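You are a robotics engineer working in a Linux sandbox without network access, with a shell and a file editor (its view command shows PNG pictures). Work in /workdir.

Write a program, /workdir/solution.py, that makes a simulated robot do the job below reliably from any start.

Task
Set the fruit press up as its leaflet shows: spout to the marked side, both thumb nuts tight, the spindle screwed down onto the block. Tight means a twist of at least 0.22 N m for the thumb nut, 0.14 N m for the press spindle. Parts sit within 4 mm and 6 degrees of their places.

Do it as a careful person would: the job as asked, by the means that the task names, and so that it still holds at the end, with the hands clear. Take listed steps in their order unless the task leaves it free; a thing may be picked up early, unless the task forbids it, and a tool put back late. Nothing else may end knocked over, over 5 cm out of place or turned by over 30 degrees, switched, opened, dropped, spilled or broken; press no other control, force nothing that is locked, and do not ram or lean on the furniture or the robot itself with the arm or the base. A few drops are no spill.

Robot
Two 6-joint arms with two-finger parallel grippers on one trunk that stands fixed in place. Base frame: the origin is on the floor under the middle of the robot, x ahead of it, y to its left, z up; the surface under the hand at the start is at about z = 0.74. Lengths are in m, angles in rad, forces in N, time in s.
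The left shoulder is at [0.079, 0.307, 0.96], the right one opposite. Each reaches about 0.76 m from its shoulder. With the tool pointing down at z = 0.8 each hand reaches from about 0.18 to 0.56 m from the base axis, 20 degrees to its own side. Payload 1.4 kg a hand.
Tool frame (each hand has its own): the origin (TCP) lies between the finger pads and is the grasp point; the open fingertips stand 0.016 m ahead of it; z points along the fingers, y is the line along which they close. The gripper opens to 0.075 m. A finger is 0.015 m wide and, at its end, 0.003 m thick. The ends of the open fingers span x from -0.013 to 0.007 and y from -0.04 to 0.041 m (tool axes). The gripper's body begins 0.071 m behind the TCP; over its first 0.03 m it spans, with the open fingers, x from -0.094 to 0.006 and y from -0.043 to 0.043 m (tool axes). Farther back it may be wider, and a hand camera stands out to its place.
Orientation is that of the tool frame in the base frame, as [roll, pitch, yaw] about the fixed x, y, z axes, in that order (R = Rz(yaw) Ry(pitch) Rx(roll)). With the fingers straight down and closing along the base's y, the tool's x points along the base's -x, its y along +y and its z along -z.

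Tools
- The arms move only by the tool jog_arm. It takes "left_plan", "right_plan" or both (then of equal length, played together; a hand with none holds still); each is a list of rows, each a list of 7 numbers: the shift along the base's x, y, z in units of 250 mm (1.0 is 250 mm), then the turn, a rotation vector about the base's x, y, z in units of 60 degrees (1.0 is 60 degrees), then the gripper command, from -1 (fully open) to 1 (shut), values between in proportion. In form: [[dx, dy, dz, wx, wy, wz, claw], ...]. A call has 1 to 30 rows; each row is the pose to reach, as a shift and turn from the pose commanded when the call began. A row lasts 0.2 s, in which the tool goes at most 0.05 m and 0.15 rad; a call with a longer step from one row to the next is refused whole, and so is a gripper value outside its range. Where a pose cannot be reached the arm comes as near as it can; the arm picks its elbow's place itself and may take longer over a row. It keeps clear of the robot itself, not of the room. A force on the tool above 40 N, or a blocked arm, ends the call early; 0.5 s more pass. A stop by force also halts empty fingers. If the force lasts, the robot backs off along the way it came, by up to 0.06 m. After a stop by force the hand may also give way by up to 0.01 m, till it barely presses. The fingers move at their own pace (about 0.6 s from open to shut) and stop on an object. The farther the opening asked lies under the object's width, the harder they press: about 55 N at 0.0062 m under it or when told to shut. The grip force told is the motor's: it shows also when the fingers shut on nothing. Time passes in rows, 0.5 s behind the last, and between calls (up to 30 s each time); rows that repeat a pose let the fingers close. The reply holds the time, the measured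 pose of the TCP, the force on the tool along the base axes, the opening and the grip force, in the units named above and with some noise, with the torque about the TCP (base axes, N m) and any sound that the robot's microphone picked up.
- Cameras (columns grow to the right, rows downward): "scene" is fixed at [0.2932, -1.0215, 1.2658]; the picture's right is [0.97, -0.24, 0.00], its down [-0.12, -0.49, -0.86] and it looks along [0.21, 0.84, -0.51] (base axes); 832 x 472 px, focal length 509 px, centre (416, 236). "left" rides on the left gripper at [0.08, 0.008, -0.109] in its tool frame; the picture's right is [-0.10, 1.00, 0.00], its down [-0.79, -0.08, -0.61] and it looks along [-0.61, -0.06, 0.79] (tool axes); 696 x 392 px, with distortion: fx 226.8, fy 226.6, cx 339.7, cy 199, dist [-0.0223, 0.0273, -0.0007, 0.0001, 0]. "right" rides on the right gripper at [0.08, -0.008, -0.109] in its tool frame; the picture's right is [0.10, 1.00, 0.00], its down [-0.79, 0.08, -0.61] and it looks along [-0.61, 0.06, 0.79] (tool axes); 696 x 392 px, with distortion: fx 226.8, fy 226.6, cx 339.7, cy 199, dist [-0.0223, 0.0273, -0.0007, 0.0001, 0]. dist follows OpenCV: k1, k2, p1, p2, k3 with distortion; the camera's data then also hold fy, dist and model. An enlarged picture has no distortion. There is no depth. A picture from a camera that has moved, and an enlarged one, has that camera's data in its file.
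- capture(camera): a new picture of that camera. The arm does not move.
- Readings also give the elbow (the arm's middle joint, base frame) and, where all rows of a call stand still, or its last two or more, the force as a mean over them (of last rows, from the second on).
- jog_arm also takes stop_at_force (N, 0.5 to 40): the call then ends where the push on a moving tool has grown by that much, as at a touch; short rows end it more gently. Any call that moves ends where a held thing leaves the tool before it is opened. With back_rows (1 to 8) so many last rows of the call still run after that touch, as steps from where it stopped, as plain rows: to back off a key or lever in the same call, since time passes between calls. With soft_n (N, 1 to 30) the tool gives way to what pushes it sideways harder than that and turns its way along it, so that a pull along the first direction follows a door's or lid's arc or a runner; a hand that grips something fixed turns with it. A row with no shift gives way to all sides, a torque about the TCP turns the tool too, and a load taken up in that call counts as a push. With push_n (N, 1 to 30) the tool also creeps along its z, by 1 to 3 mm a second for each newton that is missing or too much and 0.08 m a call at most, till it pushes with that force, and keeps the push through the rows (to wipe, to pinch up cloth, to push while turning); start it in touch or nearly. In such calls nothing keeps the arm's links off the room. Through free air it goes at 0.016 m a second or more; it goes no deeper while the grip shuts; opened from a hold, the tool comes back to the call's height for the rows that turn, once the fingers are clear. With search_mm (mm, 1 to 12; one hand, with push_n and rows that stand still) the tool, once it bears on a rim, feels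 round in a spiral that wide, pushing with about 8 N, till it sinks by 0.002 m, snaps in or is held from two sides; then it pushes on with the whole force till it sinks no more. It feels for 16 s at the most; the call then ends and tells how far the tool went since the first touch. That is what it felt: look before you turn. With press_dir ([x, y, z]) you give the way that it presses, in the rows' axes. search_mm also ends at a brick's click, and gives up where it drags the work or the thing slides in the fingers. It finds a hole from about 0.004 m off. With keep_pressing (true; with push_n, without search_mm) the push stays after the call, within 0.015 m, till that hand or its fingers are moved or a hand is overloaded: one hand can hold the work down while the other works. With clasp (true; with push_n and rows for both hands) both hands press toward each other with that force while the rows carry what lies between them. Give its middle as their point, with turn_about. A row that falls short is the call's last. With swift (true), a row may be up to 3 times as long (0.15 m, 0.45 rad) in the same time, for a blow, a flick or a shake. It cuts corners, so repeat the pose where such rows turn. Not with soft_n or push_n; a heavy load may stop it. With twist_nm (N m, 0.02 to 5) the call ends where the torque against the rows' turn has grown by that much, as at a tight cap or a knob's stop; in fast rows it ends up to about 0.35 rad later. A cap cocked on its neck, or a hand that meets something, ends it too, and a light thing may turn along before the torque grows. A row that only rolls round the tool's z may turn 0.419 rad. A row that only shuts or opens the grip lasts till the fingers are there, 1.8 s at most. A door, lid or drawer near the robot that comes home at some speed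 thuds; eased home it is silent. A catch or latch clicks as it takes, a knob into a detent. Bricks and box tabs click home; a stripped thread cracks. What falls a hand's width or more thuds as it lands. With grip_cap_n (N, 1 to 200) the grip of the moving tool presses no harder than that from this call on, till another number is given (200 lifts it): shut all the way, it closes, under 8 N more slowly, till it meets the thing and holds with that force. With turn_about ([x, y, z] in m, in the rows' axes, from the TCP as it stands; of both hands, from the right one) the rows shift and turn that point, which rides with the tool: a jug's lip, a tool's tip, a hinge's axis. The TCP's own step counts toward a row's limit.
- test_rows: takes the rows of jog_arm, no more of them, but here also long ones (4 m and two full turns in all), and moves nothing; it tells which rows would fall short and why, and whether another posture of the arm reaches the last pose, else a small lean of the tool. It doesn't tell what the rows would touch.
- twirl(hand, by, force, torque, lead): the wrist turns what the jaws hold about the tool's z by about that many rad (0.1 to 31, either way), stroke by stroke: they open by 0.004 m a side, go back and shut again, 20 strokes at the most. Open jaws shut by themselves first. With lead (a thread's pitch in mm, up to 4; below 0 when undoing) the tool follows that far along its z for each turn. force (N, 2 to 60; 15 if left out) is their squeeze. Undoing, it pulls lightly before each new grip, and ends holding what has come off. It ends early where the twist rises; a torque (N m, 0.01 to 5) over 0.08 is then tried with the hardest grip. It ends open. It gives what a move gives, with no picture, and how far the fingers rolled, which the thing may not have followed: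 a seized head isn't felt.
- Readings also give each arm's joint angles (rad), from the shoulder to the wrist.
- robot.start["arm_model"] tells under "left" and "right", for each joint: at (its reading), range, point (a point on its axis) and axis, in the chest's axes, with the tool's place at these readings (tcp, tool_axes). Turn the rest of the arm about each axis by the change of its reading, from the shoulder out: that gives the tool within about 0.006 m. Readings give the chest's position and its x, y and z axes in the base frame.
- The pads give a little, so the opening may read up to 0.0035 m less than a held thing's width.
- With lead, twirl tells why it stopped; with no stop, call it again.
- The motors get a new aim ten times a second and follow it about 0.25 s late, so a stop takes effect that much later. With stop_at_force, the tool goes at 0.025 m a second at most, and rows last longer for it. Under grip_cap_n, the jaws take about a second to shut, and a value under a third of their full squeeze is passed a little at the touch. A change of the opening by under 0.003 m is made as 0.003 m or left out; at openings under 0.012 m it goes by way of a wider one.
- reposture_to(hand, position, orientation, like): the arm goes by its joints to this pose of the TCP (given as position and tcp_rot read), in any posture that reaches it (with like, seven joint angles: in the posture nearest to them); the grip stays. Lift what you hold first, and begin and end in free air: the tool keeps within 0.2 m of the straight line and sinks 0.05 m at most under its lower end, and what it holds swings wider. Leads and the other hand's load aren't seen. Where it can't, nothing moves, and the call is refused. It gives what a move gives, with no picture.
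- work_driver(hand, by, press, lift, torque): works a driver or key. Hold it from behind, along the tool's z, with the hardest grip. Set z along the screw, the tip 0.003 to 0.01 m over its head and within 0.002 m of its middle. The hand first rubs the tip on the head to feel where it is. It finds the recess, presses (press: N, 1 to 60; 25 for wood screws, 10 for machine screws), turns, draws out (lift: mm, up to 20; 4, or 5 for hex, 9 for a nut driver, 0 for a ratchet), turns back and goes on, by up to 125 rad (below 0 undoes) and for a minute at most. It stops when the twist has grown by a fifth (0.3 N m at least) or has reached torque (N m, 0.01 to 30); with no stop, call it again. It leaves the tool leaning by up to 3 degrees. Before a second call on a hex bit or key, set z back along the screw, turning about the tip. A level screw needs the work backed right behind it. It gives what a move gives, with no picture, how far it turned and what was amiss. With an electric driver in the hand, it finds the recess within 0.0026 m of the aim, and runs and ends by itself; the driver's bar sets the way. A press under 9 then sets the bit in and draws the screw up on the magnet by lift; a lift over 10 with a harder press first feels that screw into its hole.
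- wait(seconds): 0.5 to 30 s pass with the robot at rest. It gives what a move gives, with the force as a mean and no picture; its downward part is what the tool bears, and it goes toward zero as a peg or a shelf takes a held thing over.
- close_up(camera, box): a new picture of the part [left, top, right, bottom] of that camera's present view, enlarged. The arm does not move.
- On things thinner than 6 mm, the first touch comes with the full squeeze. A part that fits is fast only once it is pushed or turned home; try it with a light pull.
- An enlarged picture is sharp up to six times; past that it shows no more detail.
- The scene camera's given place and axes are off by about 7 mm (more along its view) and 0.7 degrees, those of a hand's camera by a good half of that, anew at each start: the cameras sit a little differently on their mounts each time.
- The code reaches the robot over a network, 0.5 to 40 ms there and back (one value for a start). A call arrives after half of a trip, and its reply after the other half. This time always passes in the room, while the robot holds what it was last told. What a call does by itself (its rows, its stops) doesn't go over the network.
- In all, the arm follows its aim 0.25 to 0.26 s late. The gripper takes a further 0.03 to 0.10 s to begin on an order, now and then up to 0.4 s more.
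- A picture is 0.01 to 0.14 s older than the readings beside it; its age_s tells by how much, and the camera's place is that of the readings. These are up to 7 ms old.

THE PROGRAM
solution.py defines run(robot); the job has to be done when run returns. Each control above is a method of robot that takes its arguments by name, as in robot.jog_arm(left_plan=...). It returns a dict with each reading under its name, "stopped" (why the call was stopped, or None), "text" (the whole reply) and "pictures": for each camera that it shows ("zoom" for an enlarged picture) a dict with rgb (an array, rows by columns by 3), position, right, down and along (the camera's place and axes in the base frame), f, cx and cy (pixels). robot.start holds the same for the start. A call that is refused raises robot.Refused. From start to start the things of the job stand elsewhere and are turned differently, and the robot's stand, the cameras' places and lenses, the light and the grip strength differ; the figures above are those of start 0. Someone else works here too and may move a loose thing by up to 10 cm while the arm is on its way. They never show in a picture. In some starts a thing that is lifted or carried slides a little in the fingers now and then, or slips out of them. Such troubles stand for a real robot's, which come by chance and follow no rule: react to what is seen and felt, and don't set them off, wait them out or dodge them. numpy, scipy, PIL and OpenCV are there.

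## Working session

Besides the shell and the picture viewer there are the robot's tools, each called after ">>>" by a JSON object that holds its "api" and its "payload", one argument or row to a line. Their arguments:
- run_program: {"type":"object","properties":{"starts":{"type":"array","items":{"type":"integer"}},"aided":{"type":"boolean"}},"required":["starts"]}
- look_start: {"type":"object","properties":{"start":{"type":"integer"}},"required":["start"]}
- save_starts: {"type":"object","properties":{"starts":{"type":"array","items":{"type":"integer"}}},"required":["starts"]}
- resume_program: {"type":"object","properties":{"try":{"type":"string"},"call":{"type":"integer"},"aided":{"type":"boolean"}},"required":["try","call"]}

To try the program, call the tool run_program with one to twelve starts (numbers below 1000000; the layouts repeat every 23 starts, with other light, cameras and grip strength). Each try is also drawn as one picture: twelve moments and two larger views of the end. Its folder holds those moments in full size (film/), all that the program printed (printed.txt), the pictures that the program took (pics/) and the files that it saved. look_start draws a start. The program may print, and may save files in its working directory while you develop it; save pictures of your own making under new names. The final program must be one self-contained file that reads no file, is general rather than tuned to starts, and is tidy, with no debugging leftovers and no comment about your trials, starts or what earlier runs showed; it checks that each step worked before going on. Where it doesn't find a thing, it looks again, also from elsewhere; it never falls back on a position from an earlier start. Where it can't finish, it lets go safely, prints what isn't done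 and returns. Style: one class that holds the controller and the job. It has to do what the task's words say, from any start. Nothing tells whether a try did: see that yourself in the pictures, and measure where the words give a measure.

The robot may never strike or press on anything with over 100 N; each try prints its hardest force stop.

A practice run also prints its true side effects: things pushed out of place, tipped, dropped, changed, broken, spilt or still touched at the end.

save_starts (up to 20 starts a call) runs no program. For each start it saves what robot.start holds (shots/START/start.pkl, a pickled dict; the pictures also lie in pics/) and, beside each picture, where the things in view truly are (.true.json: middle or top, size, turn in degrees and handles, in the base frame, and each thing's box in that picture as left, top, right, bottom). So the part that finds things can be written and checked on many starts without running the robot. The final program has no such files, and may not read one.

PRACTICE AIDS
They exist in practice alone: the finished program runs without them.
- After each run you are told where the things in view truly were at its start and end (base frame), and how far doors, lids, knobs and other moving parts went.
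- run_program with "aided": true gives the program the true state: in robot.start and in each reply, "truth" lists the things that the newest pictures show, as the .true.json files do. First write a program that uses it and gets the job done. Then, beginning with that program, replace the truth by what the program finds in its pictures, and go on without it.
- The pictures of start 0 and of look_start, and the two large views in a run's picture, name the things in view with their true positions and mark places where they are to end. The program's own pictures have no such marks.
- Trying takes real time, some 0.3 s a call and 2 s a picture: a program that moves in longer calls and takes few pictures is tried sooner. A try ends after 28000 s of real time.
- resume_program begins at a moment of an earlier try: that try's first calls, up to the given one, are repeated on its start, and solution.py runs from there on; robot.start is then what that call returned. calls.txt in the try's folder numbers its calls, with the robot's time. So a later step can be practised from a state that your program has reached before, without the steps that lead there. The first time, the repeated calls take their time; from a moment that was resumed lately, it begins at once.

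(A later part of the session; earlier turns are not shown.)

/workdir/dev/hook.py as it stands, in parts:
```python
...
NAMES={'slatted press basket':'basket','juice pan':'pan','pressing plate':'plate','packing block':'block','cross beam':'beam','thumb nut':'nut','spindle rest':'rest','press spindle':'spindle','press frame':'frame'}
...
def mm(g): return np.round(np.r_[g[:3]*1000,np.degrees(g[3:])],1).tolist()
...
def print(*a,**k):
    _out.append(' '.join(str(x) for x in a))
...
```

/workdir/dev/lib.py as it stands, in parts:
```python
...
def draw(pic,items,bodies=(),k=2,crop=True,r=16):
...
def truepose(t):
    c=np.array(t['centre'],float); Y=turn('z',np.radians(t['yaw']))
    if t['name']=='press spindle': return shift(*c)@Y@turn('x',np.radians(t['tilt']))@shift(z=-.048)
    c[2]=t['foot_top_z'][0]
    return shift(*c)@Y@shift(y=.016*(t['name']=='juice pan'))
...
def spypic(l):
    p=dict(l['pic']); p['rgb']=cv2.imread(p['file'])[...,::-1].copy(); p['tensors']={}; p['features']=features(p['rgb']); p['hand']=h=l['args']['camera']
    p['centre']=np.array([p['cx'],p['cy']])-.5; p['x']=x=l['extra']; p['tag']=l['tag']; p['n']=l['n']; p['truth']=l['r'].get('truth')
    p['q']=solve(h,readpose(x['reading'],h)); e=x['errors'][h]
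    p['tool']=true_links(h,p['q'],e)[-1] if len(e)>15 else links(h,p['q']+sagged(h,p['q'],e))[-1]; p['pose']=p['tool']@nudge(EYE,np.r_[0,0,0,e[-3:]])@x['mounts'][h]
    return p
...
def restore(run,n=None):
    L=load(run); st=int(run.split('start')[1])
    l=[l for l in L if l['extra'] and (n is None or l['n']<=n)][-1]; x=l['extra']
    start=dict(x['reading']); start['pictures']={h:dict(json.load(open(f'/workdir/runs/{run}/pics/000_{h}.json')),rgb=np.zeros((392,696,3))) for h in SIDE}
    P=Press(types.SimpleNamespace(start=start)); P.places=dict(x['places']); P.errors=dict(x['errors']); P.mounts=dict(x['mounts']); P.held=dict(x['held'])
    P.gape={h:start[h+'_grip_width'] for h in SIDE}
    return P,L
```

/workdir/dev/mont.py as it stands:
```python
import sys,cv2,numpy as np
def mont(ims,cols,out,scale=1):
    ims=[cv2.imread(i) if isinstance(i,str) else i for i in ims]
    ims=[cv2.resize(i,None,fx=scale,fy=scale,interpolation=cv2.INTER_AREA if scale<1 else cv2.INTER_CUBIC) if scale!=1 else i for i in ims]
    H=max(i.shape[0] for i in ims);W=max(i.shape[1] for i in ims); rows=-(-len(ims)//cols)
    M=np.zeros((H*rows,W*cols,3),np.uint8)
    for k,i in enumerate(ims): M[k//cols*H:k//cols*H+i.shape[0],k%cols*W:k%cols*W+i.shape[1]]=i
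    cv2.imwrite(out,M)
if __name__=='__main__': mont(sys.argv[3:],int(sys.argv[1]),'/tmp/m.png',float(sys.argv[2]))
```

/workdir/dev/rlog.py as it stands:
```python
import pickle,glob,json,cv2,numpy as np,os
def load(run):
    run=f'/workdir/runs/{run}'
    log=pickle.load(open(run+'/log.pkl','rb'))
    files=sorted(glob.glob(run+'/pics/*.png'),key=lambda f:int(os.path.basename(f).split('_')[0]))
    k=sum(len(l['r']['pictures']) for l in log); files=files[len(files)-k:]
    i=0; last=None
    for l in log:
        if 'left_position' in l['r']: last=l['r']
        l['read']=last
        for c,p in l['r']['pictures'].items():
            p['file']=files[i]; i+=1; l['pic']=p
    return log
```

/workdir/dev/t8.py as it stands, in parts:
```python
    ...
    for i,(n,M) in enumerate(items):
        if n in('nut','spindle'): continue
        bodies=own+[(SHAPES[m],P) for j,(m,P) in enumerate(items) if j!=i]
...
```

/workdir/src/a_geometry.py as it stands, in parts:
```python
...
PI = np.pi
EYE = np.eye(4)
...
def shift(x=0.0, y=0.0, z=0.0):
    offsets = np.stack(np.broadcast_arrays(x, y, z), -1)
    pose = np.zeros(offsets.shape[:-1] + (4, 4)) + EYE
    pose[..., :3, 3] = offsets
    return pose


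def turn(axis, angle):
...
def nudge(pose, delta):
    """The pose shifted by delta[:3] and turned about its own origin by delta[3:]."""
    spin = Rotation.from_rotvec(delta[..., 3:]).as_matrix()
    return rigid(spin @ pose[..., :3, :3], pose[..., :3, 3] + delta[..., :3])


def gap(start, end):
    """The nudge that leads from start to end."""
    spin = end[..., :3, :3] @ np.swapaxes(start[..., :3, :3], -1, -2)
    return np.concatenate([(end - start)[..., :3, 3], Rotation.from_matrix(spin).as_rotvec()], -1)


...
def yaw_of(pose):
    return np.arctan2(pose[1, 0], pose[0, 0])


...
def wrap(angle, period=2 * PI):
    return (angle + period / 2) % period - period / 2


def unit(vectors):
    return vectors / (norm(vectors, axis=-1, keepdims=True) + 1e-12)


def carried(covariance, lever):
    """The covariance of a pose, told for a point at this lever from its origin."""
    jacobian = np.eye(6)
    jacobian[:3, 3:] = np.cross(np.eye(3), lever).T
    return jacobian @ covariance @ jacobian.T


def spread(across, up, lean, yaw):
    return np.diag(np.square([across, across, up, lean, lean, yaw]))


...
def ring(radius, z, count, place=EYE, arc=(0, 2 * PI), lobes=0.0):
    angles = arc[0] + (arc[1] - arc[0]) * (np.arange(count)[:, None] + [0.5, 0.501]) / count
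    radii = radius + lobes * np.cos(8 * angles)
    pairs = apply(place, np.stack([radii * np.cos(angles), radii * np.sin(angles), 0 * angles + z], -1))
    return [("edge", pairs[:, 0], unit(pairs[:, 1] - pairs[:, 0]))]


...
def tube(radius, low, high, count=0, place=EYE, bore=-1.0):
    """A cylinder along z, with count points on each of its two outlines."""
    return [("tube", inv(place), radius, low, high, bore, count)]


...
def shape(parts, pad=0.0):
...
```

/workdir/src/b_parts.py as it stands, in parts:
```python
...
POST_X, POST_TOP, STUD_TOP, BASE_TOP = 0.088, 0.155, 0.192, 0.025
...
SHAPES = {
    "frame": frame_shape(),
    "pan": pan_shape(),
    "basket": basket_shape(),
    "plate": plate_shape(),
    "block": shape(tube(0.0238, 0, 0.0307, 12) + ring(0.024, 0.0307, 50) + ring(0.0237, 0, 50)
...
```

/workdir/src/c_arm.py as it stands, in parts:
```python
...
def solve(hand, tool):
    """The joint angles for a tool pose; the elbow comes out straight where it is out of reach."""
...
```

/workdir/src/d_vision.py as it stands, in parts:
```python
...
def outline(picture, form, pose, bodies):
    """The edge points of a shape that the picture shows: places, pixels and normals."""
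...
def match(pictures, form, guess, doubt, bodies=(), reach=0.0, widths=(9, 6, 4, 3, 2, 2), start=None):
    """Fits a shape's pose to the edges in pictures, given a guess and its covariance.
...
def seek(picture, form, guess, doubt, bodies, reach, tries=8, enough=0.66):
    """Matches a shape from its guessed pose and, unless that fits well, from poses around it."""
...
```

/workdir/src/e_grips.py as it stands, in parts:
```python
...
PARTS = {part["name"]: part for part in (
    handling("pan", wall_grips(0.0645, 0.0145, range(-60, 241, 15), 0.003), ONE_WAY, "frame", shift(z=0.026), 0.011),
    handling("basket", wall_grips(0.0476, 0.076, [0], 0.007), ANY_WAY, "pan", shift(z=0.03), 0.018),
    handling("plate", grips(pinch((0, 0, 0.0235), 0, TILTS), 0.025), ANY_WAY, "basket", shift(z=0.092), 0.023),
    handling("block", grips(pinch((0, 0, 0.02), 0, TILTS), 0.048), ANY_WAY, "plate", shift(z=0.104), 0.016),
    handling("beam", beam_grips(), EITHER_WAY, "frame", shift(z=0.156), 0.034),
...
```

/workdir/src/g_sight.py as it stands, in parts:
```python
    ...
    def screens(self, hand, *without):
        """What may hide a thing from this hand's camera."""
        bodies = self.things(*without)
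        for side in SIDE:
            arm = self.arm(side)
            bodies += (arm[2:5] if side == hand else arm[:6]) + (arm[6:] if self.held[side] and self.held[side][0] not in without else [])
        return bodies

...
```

View /tmp/a.png

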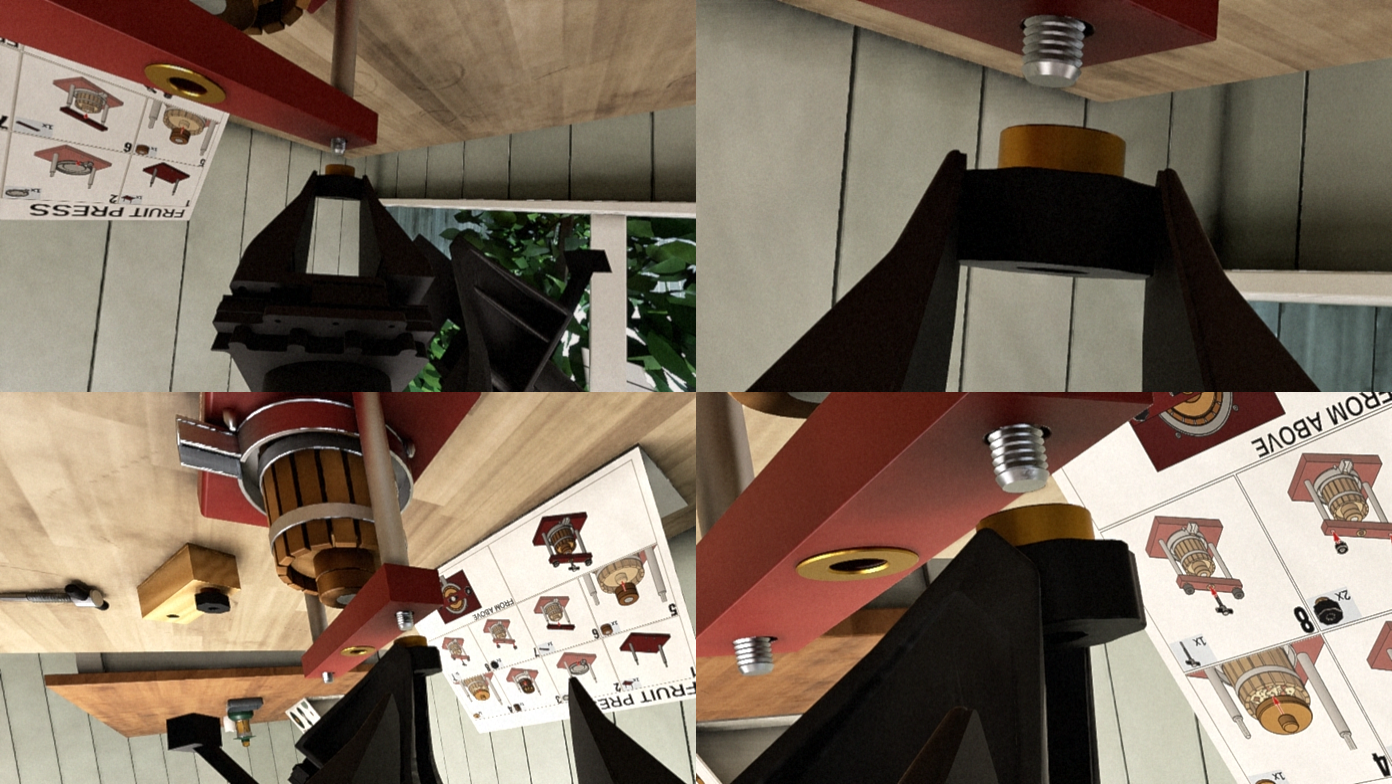

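```bash
cd /workdir/dev; cat > gs2.py <<'P'
from lib import *
import glob,re
def studs():
    parts=[]
    for post in shift(x=np.array([-POST_X, POST_X])):
        parts += tube(0.0082, 0.11, POST_TOP, 20, post) + ring(0.0082, POST_TOP, 20, post) + tube(0.0044, POST_TOP, STUD_TOP - 0.002, 40, post) + ring(0.0036, STUD_TOP, 10, post)
    return shape(parts)
ST=studs(); rows=[]
for run in sys.argv[2:]:
    L=load(run); P,_=restore(run); F=None
    for l in L:
        for t in l['r'].get('truth') or []:
            if t['name']=='press frame': F=truepose(t)
    for i,l in enumerate(L):
        if l['tag']=='gauge' and l['fit'][3]>.45 and l['fit'][0].split()[0] in('beam','nut','spindle'):
            n,g,p,sc=l['fit']; x=l['extra']; h=l['args']['camera']; b=L[i-1]; fr=x['places']['frame']
            c=[truepose(t) for t in l['r']['truth'] if NAMES.get(t['name'])==n.split()[0]]
            if not c: continue
            T=min(c,key=lambda P:norm(P[:3,3]-p[:3,3]))
            if norm(gap(T,F@inv(fr)@p)[:3])>.015: continue
            P.places=dict(x['places']); P.errors=x['errors']; P.mounts=x['mounts']; P.held=dict(x['held']); P.reading=x['reading']
            wide=spypic(b); pic=spypic(l)
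            doubt = carried(spread(0.003, 0.003, 0.006, 0.006), fr[:3, 3] - wide["pose"][:3, 3])
            seen,blur,bs=seek(wide,SHAPES['frame'],fr,doubt,P.screens(h,'frame'),.008,3,.6)
            fix,blur=(fr@inv(seen),blur) if bs>.45 else (EYE,doubt)
            pic['pose']=fix@pic['pose']
            pose,cov,sc=seek(pic,SHAPES[n],g,2*spread(.003,.003,.04,.04),P.screens(h,n),.01,4,.6)
            on=PARTS[n]['on']; ref=P.places[on]; form=ST if on=='frame' else SHAPES[on]
            if on=='beam':
                ref=shift(*ref[:2,3],.74+.156)@turn('z',yaw_of(ref)); 
                TB=[truepose(t) for t in l['r']['truth'] if t['name']=='cross beam']
            P.held={k:None if v and v[0]==n else v for k,v in P.held.items()}; P.places[n]=pose
            prior=carried(blur,(ref-fr)[:3,3])+spread(.0015,.0015,.002,.002)
            bodies=P.screens(h,on)
            seen2,cov2,s2=match([pic],form,ref,prior,bodies,.004)
            npts=len(outline(pic,form,seen2,bodies)[0])
            if on=='beam' and TB:  # error relative to the true beam
                T=shift(*((F@inv(fr)@ref)[:3,3]-TB[0][:3,3])*[1,1,0])@T
            rows.append(dict(run=run,n=l['n'],name=n,hold=bool(x['held'][h]),held=any(x['held'].values()),eye=pic['pose'][:3,3],T=fr@inv(F)@T,guess=g,pose=pose,cov=cov,blur=blur,fr=fr,ref=ref,seen2=seen2,cov2=cov2,s2=s2,npts=npts,bs=bs,prior=prior))
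pickle.dump(rows,open(sys.argv[1],'wb'))
P
export OMP_NUM_THREADS=1; (python gs2.py /tmp/g1.pkl 018_start{0,3,5,8} & python gs2.py /tmp/g2.pkl 018_start{9,12,17,19}; wait) 2>&1 | tail -5
cat > gs3.py <<'P'
from lib import *
rows=pickle.load(open('/tmp/g1.pkl','rb'))+pickle.load(open('/tmp/g2.pkl','rb'))
for n in('beam','nut','spindle'):
  for held in(True,False):
    for hold in(True,False):
        R=[r for r in rows if r['name'].startswith(n) and r['hold']==hold and r['held']==held]
        if not R: continue
        E=[]
        for r in R:
            u=unit(r['pose'][:3,3]-r['eye']); side=unit(np.cross(u,(0,0,1))); up=np.cross(side,u); B=np.array([u,side,up])
            p2=r['ref']@inv(r['seen2'])@r['pose'] if r['s2']>.4 else r['pose']
            E.append(np.r_[B@gap(r['T'],r['pose'])[:3],B@gap(r['T'],p2)[:3]]*1e3)
        E=np.array(E); s=np.array([r['s2'] for r in R])
        print(n,'held' if held else 'seated','holder' if hold else 'other',len(R),'old',*['%.1f±%.1f'%(E[:,i].mean(),E[:,i].std()) for i in range(3)],'new',*['%.1f±%.1f'%(E[:,i].mean(),E[:,i].std()) for i in range(3,6)],'s2',np.percentile(s,[10,50,90]).round(2),'npts',np.percentile([r['npts'] for r in R],[10,50]))
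P
python gs3.py
```

```text
beam held holder 27 old -1.0±1.0 0.5±1.4 0.5±1.0 new -0.8±1.5 0.5±1.4 0.4±1.2 s2 [0.   0.   0.67] npts [0. 0.]
beam held other 27 old 3.0±2.0 -0.4±0.6 0.9±0.5 new 3.1±1.9 -0.4±0.6 0.9±0.5 s2 [0.65 0.73 0.81] npts [222.6 255. ]
beam seated other 16 old 0.5±1.8 0.3±0.5 1.4±1.2 new 1.0±2.1 0.2±0.5 1.8±1.8 s2 [0.58 0.63 0.73] npts [52.5 92.5]
nut held holder 43 old -0.1±1.8 0.2±0.7 0.3±0.8 new -0.1±1.9 0.2±0.7 0.8±1.4 s2 [0.   0.3  0.65] npts [14.2 21. ]
nut held other 40 old 0.9±1.9 -0.1±0.8 0.4±0.9 new 0.8±1.9 -0.2±0.9 0.9±1.4 s2 [0.32 0.4  0.51] npts [24.9 32. ]
nut seated other 30 old -0.4±2.0 0.1±0.4 0.8±0.4 new -0.4±1.9 0.1±0.5 0.8±0.4 s2 [0.   0.   0.41] npts [0.  4.5]
spindle held holder 14 old 1.0±2.2 -0.4±1.3 -0.4±1.2 new 1.0±2.2 -0.3±1.3 -0.3±1.0 s2 [0.   0.62 0.87] npts [ 0.  24.5]
spindle held other 14 old 0.0±2.0 -0.3±0.6 0.3±0.4 new -0.0±1.7 -0.0±0.4 -0.2±0.4 s2 [0.78 0.8  0.84] npts [53.8 79. ]
spindle seated other 14 old 0.7±2.2 -0.4±1.1 0.1±1.0 new 2.0±2.6 -0.1±0.9 0.7±0.7 s2 [0.83 0.86 0.88] npts [82.2 96. ]
```

```bash
cd /workdir/dev; cat > gs4.py <<'P'
from lib import *
rows=pickle.load(open('/tmp/g1.pkl','rb'))+pickle.load(open('/tmp/g2.pkl','rb'))
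pairs=[(a,b) for a,b in zip(rows,rows[1:]) if a['run']==b['run'] and b['n']==a['n']+2 and a['hold']]
def fuse(pair,k,base,pw,local):
    g=pair[0]['guess']; I=inv(spread(pw,pw,.04,.04)); pull=np.zeros(6)
    for r in pair:
        pose,blur=r['pose'],carried(r['blur'],r['pose'][:3,3]-r['fr'][:3,3])
        if local and r['s2']>local:
            pose=r['ref']@inv(r['seen2'])@pose; blur=carried(r['cov2'],pose[:3,3]-r['ref'][:3,3])
        ray=np.r_[pose[:3,3]-r['eye'],0,0,0]
        W=inv(r['cov']+blur+np.outer(ray,ray)*k*k+spread(base,base,.003,.003)); I=I+W; pull=pull+W@gap(g,pose)
    return gap(pair[0]['T'],nudge(g,np.linalg.solve(I,pull)))
for n in('beam','nut','spindle'):
    Pp=[p for p in pairs if p[0]['name'].startswith(n)]
    ang=[np.degrees(np.arccos(abs(unit(p[0]['pose'][:3,3]-p[0]['eye'])@unit(p[1]['pose'][:3,3]-p[1]['eye'])))) for p in Pp]
    print(n,len(Pp),'angles',np.percentile(ang,[0,10,50]).round())
    for k,base,local in((.005,.0001,0),(.01,.0001,0),(.02,.0001,0),(.01,.0004,0),(.02,.0004,0),(.01,.0002,.25),(.02,.0002,.25),(.02,.0002,.5)):
        E=np.array([fuse(p,k,base,.003,local) for p in Pp]); d=norm(E[:,:2],axis=1)*1e3
        print('  ',k,base,local,'mean',(E[:,:3].mean(0)*1e3).round(1),'xy pct50/90/max',np.percentile(d,[50,90,100]).round(1),'z sd %.1f'%(E[:,2].std()*1e3),'yaw %.2f'%np.degrees(wrap(E[:,5],PI/4)).std() if n=='beam' else '')
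for r in rows:
    if r['run']=='018_start19' and r['n'] in(499,501,508,510): print(r['n'],unit(r['pose'][:3,3]-r['eye']).round(2),mm(gap(r['T'],r['pose']))[:3],mm(gap(r['T'],r['ref']@inv(r['seen2'])@r['pose']))[:3],round(r['s2'],2),r['npts'],np.sqrt(np.diag(carried(r['blur'],r['pose'][:3,3]-r['fr'][:3,3])))[:3]*1e3,np.sqrt(np.diag(r['cov']))[:3]*1e3)
P
python gs4.py
```

```text
beam 27 angles [44. 56. 62.]
   0.005 0.0001 0 mean [ 1.4 -0.5  0.3] xy pct50/90/max [1.2 3.3 4.2] z sd 0.7 yaw 0.40
   0.01 0.0001 0 mean [ 1.2 -0.4  0.4] xy pct50/90/max [1.3 3.  4.3] z sd 0.7 yaw 0.36
   0.02 0.0001 0 mean [ 1.1 -0.4  0.5] xy pct50/90/max [1.4 2.8 4.3] z sd 0.6 yaw 0.33
   0.01 0.0004 0 mean [ 1.2 -0.5  0.4] xy pct50/90/max [1.3 3.  4.3] z sd 0.7 yaw 0.32
   0.02 0.0004 0 mean [ 1.1 -0.4  0.5] xy pct50/90/max [1.4 2.8 4.2] z sd 0.6 yaw 0.31
   0.01 0.0002 0.25 mean [ 1.2 -0.4  0.4] xy pct50/90/max [1.7 3.  4.2] z sd 0.7 yaw 0.38
   0.02 0.0002 0.25 mean [ 1.1 -0.4  0.4] xy pct50/90/max [1.5 2.8 4.2] z sd 0.7 yaw 0.35
   0.02 0.0002 0.5 mean [ 1.1 -0.4  0.4] xy pct50/90/max [1.5 2.8 4.2] z sd 0.7 yaw 0.35
nut 40 angles [56. 58. 79.]
   0.005 0.0001 0 mean [ 0.2 -0.3  0.2] xy pct50/90/max [0.6 1.6 2.9] z sd 0.7 
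   0.01 0.0001 0 mean [ 0.2 -0.3  0.2] xy pct50/90/max [0.6 1.7 2.9] z sd 0.7 
   0.02 0.0001 0 mean [ 0.2 -0.3  0.3] xy pct50/90/max [0.6 1.8 2.9] z sd 0.7 
   0.01 0.0004 0 mean [ 0.2 -0.3  0.2] xy pct50/90/max [0.5 1.8 2.9] z sd 0.7 
   0.02 0.0004 0 mean [ 0.2 -0.3  0.3] xy pct50/90/max [0.6 1.9 2.9] z sd 0.7 
   0.01 0.0002 0.25 mean [ 0.4 -0.2  1.3] xy pct50/90/max [0.8 2.1 2.7] z sd 1.1 
   0.02 0.0002 0.25 mean [ 0.4 -0.2  1.3] xy pct50/90/max [0.8 2.  2.7] z sd 1.1 
   0.02 0.0002 0.5 mean [ 0.3 -0.2  0.6] xy pct50/90/max [0.6 2.2 2.9] z sd 1.2 
spindle 14 angles [55. 59. 77.]
   0.005 0.0001 0 mean [ 0.  -0.1  0.2] xy pct50/90/max [1.1 2.3 3.2] z sd 0.7 
   0.01 0.0001 0 mean [0.1 0.  0.1] xy pct50/90/max [1.  2.6 3.1] z sd 0.7 
   0.02 0.0001 0 mean [0.1 0.1 0.1] xy pct50/90/max [1.  2.7 3.4] z sd 0.7 
   0.01 0.0004 0 mean [0.1 0.  0.1] xy pct50/90/max [1.1 2.6 3.2] z sd 0.7 
   0.02 0.0004 0 mean [0.2 0.1 0.1] xy pct50/90/max [1.  2.7 3.4] z sd 0.7 
   0.01 0.0002 0.25 mean [ 0.3 -0.  -0.2] xy pct50/90/max [0.7 2.4 3. ] z sd 0.4 
   0.02 0.0002 0.25 mean [ 0.3  0.  -0.3] xy pct50/90/max [0.7 2.6 3.2] z sd 0.4 
   0.02 0.0002 0.5 mean [ 0.3  0.  -0.3] xy pct50/90/max [0.7 2.6 3.2] z sd 0.4 
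499 [ 0.72  0.67 -0.19] [-2.8, -4.5, -1.0] [-3.2, -4.8, -2.2] 0.13 21 [1.9837 1.8782 0.9995] [0.5229 0.5001 0.0718]
501 [ 0.47 -0.86 -0.19] [-2.0, 2.4, 0.2] [-2.0, 1.6, 2.4] 0.35 52 [0.8244 1.326  0.8196] [0.7373 1.1933 0.2324]
508 [ 0.72  0.67 -0.19] [-1.9, -5.5, 0.1] [-2.8, -5.2, 1.9] 0.37 28 [1.5292 1.4457 0.9939] [0.5273 0.4902 0.0717]
510 [ 0.46 -0.85 -0.25] [-0.1, -1.5, -0.5] [0.4, -1.4, -0.6] 0.45 63 [0.7876 1.3052 0.8658] [0.7945 1.2559 0.3366]
```

```bash
cd /workdir/dev; python - <<'P'
s=open('gs2.py').read()
s=s.replace("in('beam','nut','spindle')","in('nut','spindle')")
s=s.replace("on=PARTS[n]['on']; ref","on='beam'; wide['pose']=fix@wide['pose']; ref")
s=s.replace("match([pic],form,ref,prior,bodies,.004)","match([wide],form,ref,prior,bodies,.004)")
s=s.replace("if on=='beam' and TB:","if n=='spindle' and TB:")
s=s.replace("spread(.0015,.0015,.002,.002)","spread(.001,.001,.002,.002)")
open('gs2b.py','w').write(s)
P
export OMP_NUM_THREADS=1; (python gs2b.py /tmp/g1.pkl 018_start{0,3,5,8} & python gs2b.py /tmp/g2.pkl 018_start{9,12,17,19}; wait) 2>&1 | tail -5; python gs3.py; sed -i "s/for n in('beam','nut','spindle')/for n in('nut','spindle')/" gs4.py; python gs4.py | grep -v "0.0004"
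```

```text
nut held holder 43 old -0.1±1.8 0.2±0.7 0.3±0.8 new -0.0±2.1 0.3±0.7 0.3±0.5 s2 [0.76 0.82 0.87] npts [10.6 25. ]
nut held other 40 old 0.9±1.9 -0.1±0.8 0.4±0.9 new 0.9±2.0 -0.5±0.9 -0.1±0.7 s2 [0.75 0.8  0.86] npts [36.8 76.5]
nut seated other 30 old -0.4±2.0 0.1±0.4 0.8±0.4 new -0.3±1.9 0.0±0.7 0.4±0.4 s2 [0.77 0.82 0.86] npts [30.  51.5]
spindle held holder 14 old 1.0±2.2 -0.4±1.3 -0.4±1.2 new 1.3±2.1 -0.2±1.0 0.3±0.6 s2 [0.64 0.8  0.85] npts [ 0. 30.]
spindle held other 14 old 0.0±2.0 -0.3±0.6 0.3±0.4 new -0.1±1.7 -0.1±0.4 -0.2±0.4 s2 [0.73 0.81 0.86] npts [53.8 79.5]
spindle seated other 14 old 0.7±2.2 -0.4±1.1 0.1±1.0 new 0.4±2.0 -0.3±0.7 0.5±0.7 s2 [0.71 0.81 0.86] npts [81.9 96.5]
nut 40 angles [56. 58. 79.]
   0.005 0.0001 0 mean [ 0.2 -0.3  0.2] xy pct50/90/max [0.6 1.6 2.9] z sd 0.7 
   0.01 0.0001 0 mean [ 0.2 -0.3  0.2] xy pct50/90/max [0.6 1.7 2.9] z sd 0.7 
   0.02 0.0001 0 mean [ 0.2 -0.3  0.3] xy pct50/90/max [0.6 1.8 2.9] z sd 0.7 
   0.01 0.0002 0.25 mean [ 0.6 -0.2 -0.2] xy pct50/90/max [1.1 1.7 2.9] z sd 0.5 
   0.02 0.0002 0.25 mean [ 0.6 -0.2 -0.2] xy pct50/90/max [1.1 1.7 3.1] z sd 0.5 
   0.02 0.0002 0.5 mean [ 0.6 -0.2 -0.2] xy pct50/90/max [1.1 1.7 3.1] z sd 0.5 
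spindle 14 angles [55. 59. 77.]
   0.005 0.0001 0 mean [ 0.  -0.1  0.2] xy pct50/90/max [1.1 2.3 3.2] z sd 0.7 
   0.01 0.0001 0 mean [0.1 0.  0.1] xy pct50/90/max [1.  2.6 3.1] z sd 0.7 
   0.02 0.0001 0 mean [0.1 0.1 0.1] xy pct50/90/max [1.  2.7 3.4] z sd 0.7 
   0.01 0.0002 0.25 mean [0.  0.3 0.1] xy pct50/90/max [0.8 1.3 2.5] z sd 0.4 
   0.02 0.0002 0.25 mean [0.  0.3 0.1] xy pct50/90/max [0.8 1.3 2.6] z sd 0.4 
   0.02 0.0002 0.5 mean [0.  0.3 0.1] xy pct50/90/max [0.8 1.3 2.6] z sd 0.4 
499 [ 0.72  0.67 -0.19] [-2.8, -4.5, -1.0] [-3.4, -3.5, 0.6] 0.81 0 [1.9837 1.8782 0.9995] [0.5229 0.5001 0.0718]
501 [ 0.47 -0.86 -0.19] [-2.0, 2.4, 0.2] [-2.2, 2.9, -0.2] 0.84 120 [0.8244 1.326  0.8196] [0.7373 1.1933 0.2324]
508 [ 0.72  0.67 -0.19] [-1.9, -5.5, 0.1] [-3.2, -5.2, 0.3] 0.8 18 [1.5292 1.4457 0.9939] [0.5273 0.4902 0.0717]
510 [ 0.46 -0.85 -0.25] [-0.1, -1.5, -0.5] [-0.3, -0.9, -0.8] 0.84 149 [0.7876 1.3052 0.8658] [0.7945 1.2559 0.3366]
```

```bash
cd /workdir/runs; grep -B8 -A8 "not where it was put" 018_start9/dev.txt | cut -c1-150; for s in 9 8 17; do echo; grep -B3 -A6 "^Trying again: stopped" 018_start$s/dev.txt | cut -c1-140; done; grep -h -E "text:|stopped:" 018_*/dev.txt | sed 's/\[[0-9]*\]//; s/[0-9.]\+/N/g' | cut -c1-100 | sort | uniq -c
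```

```text
[981 1324s] look right spindle 0.63 [-2.1, 1.4, 0.0, -0.6, -0.2, 0.2] vs true [-2.9, -1.7, 0.5, 0.6, 0.3, 0.5]
[983 1326s] look right spindle 0.6 [0.1, 0.4, 0.0, -0.1, 0.3, -0.3] vs true [-2.8, -1.3, 0.5, 0.4, 0.6, 0.2]
[989 1332s] took right spindle 0.0127
[993 1336s] hold right spindle 0.43 [-0.2, 0.2, 0.5, 0.1, 0.0, 0.9] 
[994 1336s] hold right spindle 0.67 [2.5, -2.7, 2.7, -0.1, 4.1, 0.3] 
[994 1336s] plan spindle right cost 5.46 stage [0.472  0.0673] tilt 53 heading -11 at 
[1001 1359s] hold right spindle 0.57 [1.1, -1.6, 1.8, -2.5, 1.0, -0.2] 
[1007 1367s] look right spindle 0.47 [-3.0, 4.5, -1.6, 1.0, 1.9, -0.1] vs true [-0.8, 0.4, -2.6, 1.0, 1.9, -0.8]
Trying again: the spindle is not where it was put
[1013 1380s] look left spindle 0.49 [-5.7, 5.6, -0.5, 2.2, -0.9, 0.2] vs true [-3.6, 1.5, -1.5, 2.2, -0.9, -0.5]
[1015 1383s] look left spindle 0.51 [-2.2, 5.6, -0.5, 1.9, 10.3, 1.4] vs true [0.0, 1.5, -1.5, 1.9, 10.3, 0.7]
[1015 1383s] plan spindle left cost 3.79 final tilt 7 heading 79 at [0.0005 0.0019 0.0473]
[1017 1392s] look left spindle 0.53 [0.3, 1.5, -0.1, 0.7, -0.1, -0.0] vs true [0.3, 3.0, -1.6, 2.6, 10.2, 0.7]
[1019 1394s] look left spindle 0.56 [-0.7, -1.8, -0.8, -0.3, 0.0, -0.1] vs true [-0.4, 1.2, -2.5, 2.3, 10.2, 0.6]
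[1026 1401s] took left spindle 0.0107
[1029 1404s] hold left spindle 0.54 [-3.4, 0.1, -0.1, -0.2, 0.1, -1.1] 
[1029 1404s] plan spindle left cost 1.24 final tilt 80 heading -22 at 

[116 146s] look right pan 0.79 [-0.2, 0.3, -0.3, 0.1, 0.1, 0.1] vs true [0.0, -0.3, 0.7, 0.3, 0.4, 0.2]
[123 152s] took right pan 0.0021
  [124] stopped: stopped in row 6 (right hand): the held thing left the tool; the commanded pose is now the measured one
Trying again: stopped in row 6 (right hand): the held thing left the tool; the commanded pose is now the measured one
[130 165s] scan left pan 0.6 0.92 [0.3023 0.1205 0.7424] vs true [-1.1, 1.4, 2.4, -0.2, 0.2, 0.7]
[131 165s] scan left pan 0.25 1.0 [ 0.8971 -0.7878  0.7424] 
[135 174s] scan right pan 0.82 1.0 [0.3033 0.1177 0.7416] vs true [-0.0, -1.3, 1.6, 0.3, 0.5, 0.1]
[138 182s] look left pan 0.61 [-2.1, 2.3, 1.4, -0.2, 0.0, -0.2] vs true [-2.1, 1.0, 3.0, 0.1, 0.5, -0.2]
[138 182s] plan pan right cost 2.19 final tilt 30 heading -257 at [-0.      0.0645  0.0145]
[141 191s] look right pan 0.81 [2.1, -1.4, -2.1, 0.1, -0.0, 0.2] vs true [0.0, -0.4, 0.9, 0.2, 0.5, 0.1]
--
[218 278s] hold right basket 0.63 [1.0, -3.6, -1.5, 1.1, -0.9, 0.0] 
[218 278s] plan basket right cost 0.73 final tilt 10 heading -243 at 
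  [219] stopped: stopped in row 13 (right hand): the held thing left the tool; the commanded pose is now the measured one
Trying again: stopped in row 13 (right hand): the held thing left the tool; the commanded pose is now the measured one
[225 291s] scan right basket 0.45 1.0 [ 0.2841 -0.229   0.7359] 
[226 291s] scan right basket 0.18 0.78 [0.4063 0.1055 0.7343] 
[230 298s] scan left basket 0.39 0.97 [ 0.2781 -0.2378  0.7336] 
[231 298s] scan left basket 0.22 1.0 [ 0.7118 -0.7612  0.7301] 
[234 302s] scan left basket 0.77 0.37 [ 0.2765 -0.2287  0.7413] vs true [-2.0, 4.9, 1.3, 0.1, -0.1, -47.9]
[237 304s] scan right basket 0.81 0.53 [ 0.2779 -0.2321  0.7404] vs true [-0.6, 1.5, 0.4, 0.2, 0.1, -46.4]

[360 437s] hold right beam 0.84 [-0.3, 0.2, -0.2, -0.2, 0.3, -0.0] 
[360 437s] plan beam right cost 1.76 final tilt 30 heading 90 at 
  [361] stopped: stopped in row 7 (right hand): the held thing left the tool; the commanded pose is now the measured one
Trying again: stopped in row 7 (right hand): the held thing left the tool; the commanded pose is now the measured one
[367 450s] scan right beam 0.57 0.7 [ 0.5424 -0.5261  0.7391] vs true [3.2, -12.2, -0.9, -0.3, 0.1, 179.9]
[370 457s] look right beam 0.91 [-4.0, 10.1, 0.2, 0.1, -0.1, 0.1] vs true [-0.8, -2.2, -0.6, 0.5, 0.1, -180.0]
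[370 457s] plan beam right cost 3.05 final tilt 20 heading -68 at [ 0.02  -0.     0.012]
[372 462s] look right beam 0.94 [0.7, 0.4, 0.8, -0.0, -0.0, -0.1] vs true [-0.1, -1.8, 0.2, -0.5, 0.0, 179.9]
[374 463s] look right beam 0.93 [-0.0, -0.4, -0.0, -0.1, -0.0, -0.1] vs true [-0.2, -2.2, 0.2, -0.5, 0.1, 179.8]
[379 469s] took right beam 0.0356

[282 324s] hold left plate 0.65 [-0.3, -0.2, -0.4, 0.2, 0.2, -0.0] 
[282 324s] plan plate left cost 0.94 final tilt 41 heading -38 at 
  [283] stopped: stopped in row 7 (left hand): the held thing left the tool; the commanded pose is now the measured one
Trying again: stopped in row 7 (left hand): the held thing left the tool; the commanded pose is now the measured one
[289 335s] scan left plate 0.68 0.92 [0.4175 0.2958 0.7414] vs true [1.5, -1.3, 1.4, -0.2, 0.1, 73.5]
[291 337s] look left plate 0.66 [0.5, 1.5, 0.0, 0.1, -0.0, 0.0] vs true [2.0, 0.3, 1.5, -0.2, -0.0, 73.6]
[291 337s] plan plate left cost 1.48 final tilt 40 heading -55 at [-0.      0.      0.0235]
[293 341s] look left plate 0.71 [1.3, 1.4, -0.8, 0.1, -0.0, 0.0] vs true [3.2, 1.7, 0.7, -0.1, -0.1, 73.6]
[295 343s] look left plate 0.71 [-0.3, -1.4, -0.7, 0.0, 0.1, -0.0] vs true [2.9, 0.2, 0.0, -0.1, -0.0, 73.6]
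[301 349s] took left plate 0.0243
      1    stopped: stopped in row N (left hand): the held thing left the tool; the commanded pose is now th
      8    stopped: stopped in row N (left hand): the torque grew by the amount asked; the commanded pose is
      4    stopped: stopped in row N (right hand): the held thing left the tool; the commanded pose is now t
     24    stopped: stopped in row N (right hand): the torque grew by the amount asked; the commanded pose i
      1    text: heard: thud
      4    text: left hand out of reach, approached as far as the arm can: row N (row N: the arm would meet 
      5    text: right hand out of reach, approached as far as the arm can: row N (row N: joint N at its end
      3    text: right hand out of reach, approached as far as the arm can: row N (row N: the arm can't take
```

```bash
cd /workdir/runs; grep -B1 -A1 -E "would meet|can't take" 018_*/dev.txt | cut -c1-260 | grep -v "^--" | cut -c10-250 | awk 'NR<=21'; cd ../dev; cat > s3.py <<'P'
from lib import *
L=load('018_start9'); ims=[]
for l in L:
    if l['n'] in(983,1007,1013,1029):
        p=spypic(l); n,g,q,sc=l['fit']; im=draw(p,[(SHAPES[n],q)],k=2,r=14); s=min(690/im.shape[1],390/im.shape[0]); im=cv2.resize(im,None,fx=s,fy=s,interpolation=cv2.INTER_AREA); c=np.zeros((392,696,3),np.uint8); c[:im.shape[0],:im.shape[1]]=im; ims.append(c)
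cv2.imwrite('/tmp/a.png',np.vstack([np.hstack(ims[:2]),np.hstack(ims[2:])]))
P
python s3.py; grep -h -E "(look|hold|review|scan) \w+ spindle" ../runs/018_*/dev.txt | awk '{print $3,$6}' | sort | awk '{a[$1]=a[$1]" "$2} END{for(k in a) print k,a[k]}' | cut -c1-700
```

```text
5/dev.txt-[942 1307s] miss spindle [1.2, -0.4, -3.7, 0.1, 0.1, 0.0] F [-4.0, 3.3, -1.4] vs true [-0.9, -1.5, 0.7, -0.1, -0.1, -1.8]
5/dev.txt:  [943] text: left hand out of reach, approached as far as the arm can: row 3 (row 3: the arm would meet the other arm; short by 0.004 m and 0.0 rad)
5/dev.txt-[943 1308s] miss spindle [1.2, -0.2, -1.8, 0.1, -0.1, 0.1] F [-0.4, 0.9, -1.1] vs true [-0.9, -0.6, 0.8, -0.1, 0.1, -1.9]
5/dev.txt:  [944] text: left hand out of reach, approached as far as the arm can: row 2 (row 2: the arm would meet the other arm; short by 0.003 m and 0.0 rad)
5/dev.txt-[944 1309s] miss spindle [1.2, -0.2, -1.8, 0.1, -0.1, 0.1] F [0.0, 0.7, -1.0] vs true [-0.9, -0.6, 0.8, -0.1, 0.1, -1.9]
5/dev.txt:  [945] text: left hand out of reach, approached as far as the arm can: row 3 (row 3: the arm would meet the other arm; short by 0.003 m and 0.017 rad)
5/dev.txt:  [947] text: left hand out of reach, approached as far as the arm can: row 1 (row 1: the arm would meet the other arm; short by 0.003 m and 0.0 rad)
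5/dev.txt-[948 1312s] bearing left frame 0.94 [2.2, -1.5, 0.4, -0.1, -0.1, -0.0] 
8/dev.txt-[515 636s] stroke right nut 1 2.2369 False 0.1246 0.1854
8/dev.txt:  [516] text: right hand out of reach, approached as far as the arm can: row 1 (row 1: the arm can't take that pose from this posture; short by 0.0 m and 0.052 rad)
8/dev.txt-[518 643s] look right nut 1 0.79 [-0.9, 0.4, 0.2, -0.1, -0.1, 17.4] vs true [2.1, -8.0, 0.2, 0.6, 0.2, -90.3]
8/dev.txt-[557 731s] stroke right nut 1 2.242 False 0.1579 0.1828
8/dev.txt:  [558] text: right hand out of reach, approached as far as the arm can: row 1 (row 1: the arm can't take that pose from this posture; short by 0.0 m and 0.052 rad)
8/dev.txt-[560 737s] look right nut 1 0.74 [-1.3, 0.9, -0.1, -0.0, 0.1, -6.1] vs true [1.9, -7.3, 0.3, 0.0, 0.7, -165.4]
8/dev.txt-[584 794s] stroke right nut 1 2.228 False 0.0839 0.1809
8/dev.txt:  [585] text: right hand out of reach, approached as far as the arm can: row 1 (row 1: the arm can't take that pose from this posture; short by 0.0 m and 0.052 rad)
8/dev.txt-[587 800s] look right nut 1 0.7 [-0.5, 0.1, 0.2, -0.1, 0.1, -7.6] vs true [1.8, -6.6, 0.6, 0.1, -0.6, 148.5]
scan  0.0 0.15 0.19 0.2 0.21 0.21 0.22 0.22 0.22 0.22 0.22 0.23 0.23 0.24 0.24 0.24 0.24 0.24 0.26 0.26 0.29 0.3 0.3 0.33 0.38 0.39 0.4 0.41 0.42 0.49 0.58 0.6 0.6 0.6 0.6 0.63 0.65 0.66 0.67 0.69 0.69 0.7 0.7 0.77 0.77
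review  0.4514 0.467 0.4695 0.474 0.4776 0.4843 0.4858 0.4941 0.5176 0.5569 0.5698 0.5943 0.5975 0.6025 0.6048 0.6064 0.6123 0.6193 0.6203 0.6233 0.6356 0.6388 0.6405 0.6407 0.6408 0.6425 0.644 0.6442 0.6467 0.6474 0.6478 0.6485 0.6495 0.6508 0.6538 0.6579 0.6583 0.68 0.6886 0.6949 0.6967 0.6989 0.6993 0.6996 0.7001 0.7008 0.7016 0.7029 0.7042 0.7081 0.7086 0.7096 0.7098 0.7128 0.7165 0.7169 0.7205 0.7207 0.7214 0.7235 0.75 0.7577 0.7579 0.7585 0.7674 0.7694 0.7702 0.7705 0.7728 0.7751
hold  0.43 0.49 0.51 0.52 0.53 0.54 0.57 0.57 0.59 0.6 0.63 0.65 0.65 0.66 0.67 0.67 0.68 0.7 0.71 0.71 0.72 0.73 0.73 0.73
look  0.47 0.49 0.51 0.52 0.52 0.53 0.53 0.54 0.55 0.55 0.55 0.55 0.55 0.55 0.55 0.55 0.55 0.55 0.56 0.56 0.56 0.56 0.56 0.56 0.56 0.56 0.56 0.57 0.57 0.57 0.57 0.57 0.57 0.58 0.58 0.58 0.58 0.58 0.58 0.59 0.59 0.59 0.59 0.59 0.59 0.6 0.6 0.6 0.6 0.6 0.6 0.6 0.6 0.6 0.6 0.6 0.6 0.6 0.6 0.61 0.61 0.61 0.61 0.61 0.61 0.61 0.61 0.61 0.61 0.61 0.61 0.61 0.61 0.61 0.61 0.61 0.61 0.61 0.62 0.62 0.62 0.62 0.62 0.62 0.62 0.62 0.62 0.62 0.63 0.63 0.63 0.63 0.63 0.63 0.63 0.63 0.63 0.63 0.63 0.63 0.63 0.63 0.64 0.64 0.64 0.64 0.64 0.64 0.64 0.64 0.64 0.64 0.64 0.64 0.64 0.64 0.64 0.64 0.64 0.64 0.65 0.65 0.65 0.65 0.65 0.65 0.65 0.65 0.65 0.65 0.65 0.65 0.65 0.65 0.65 0.65 0.65 0.66 0.66 0.66 0.66 0.6
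```

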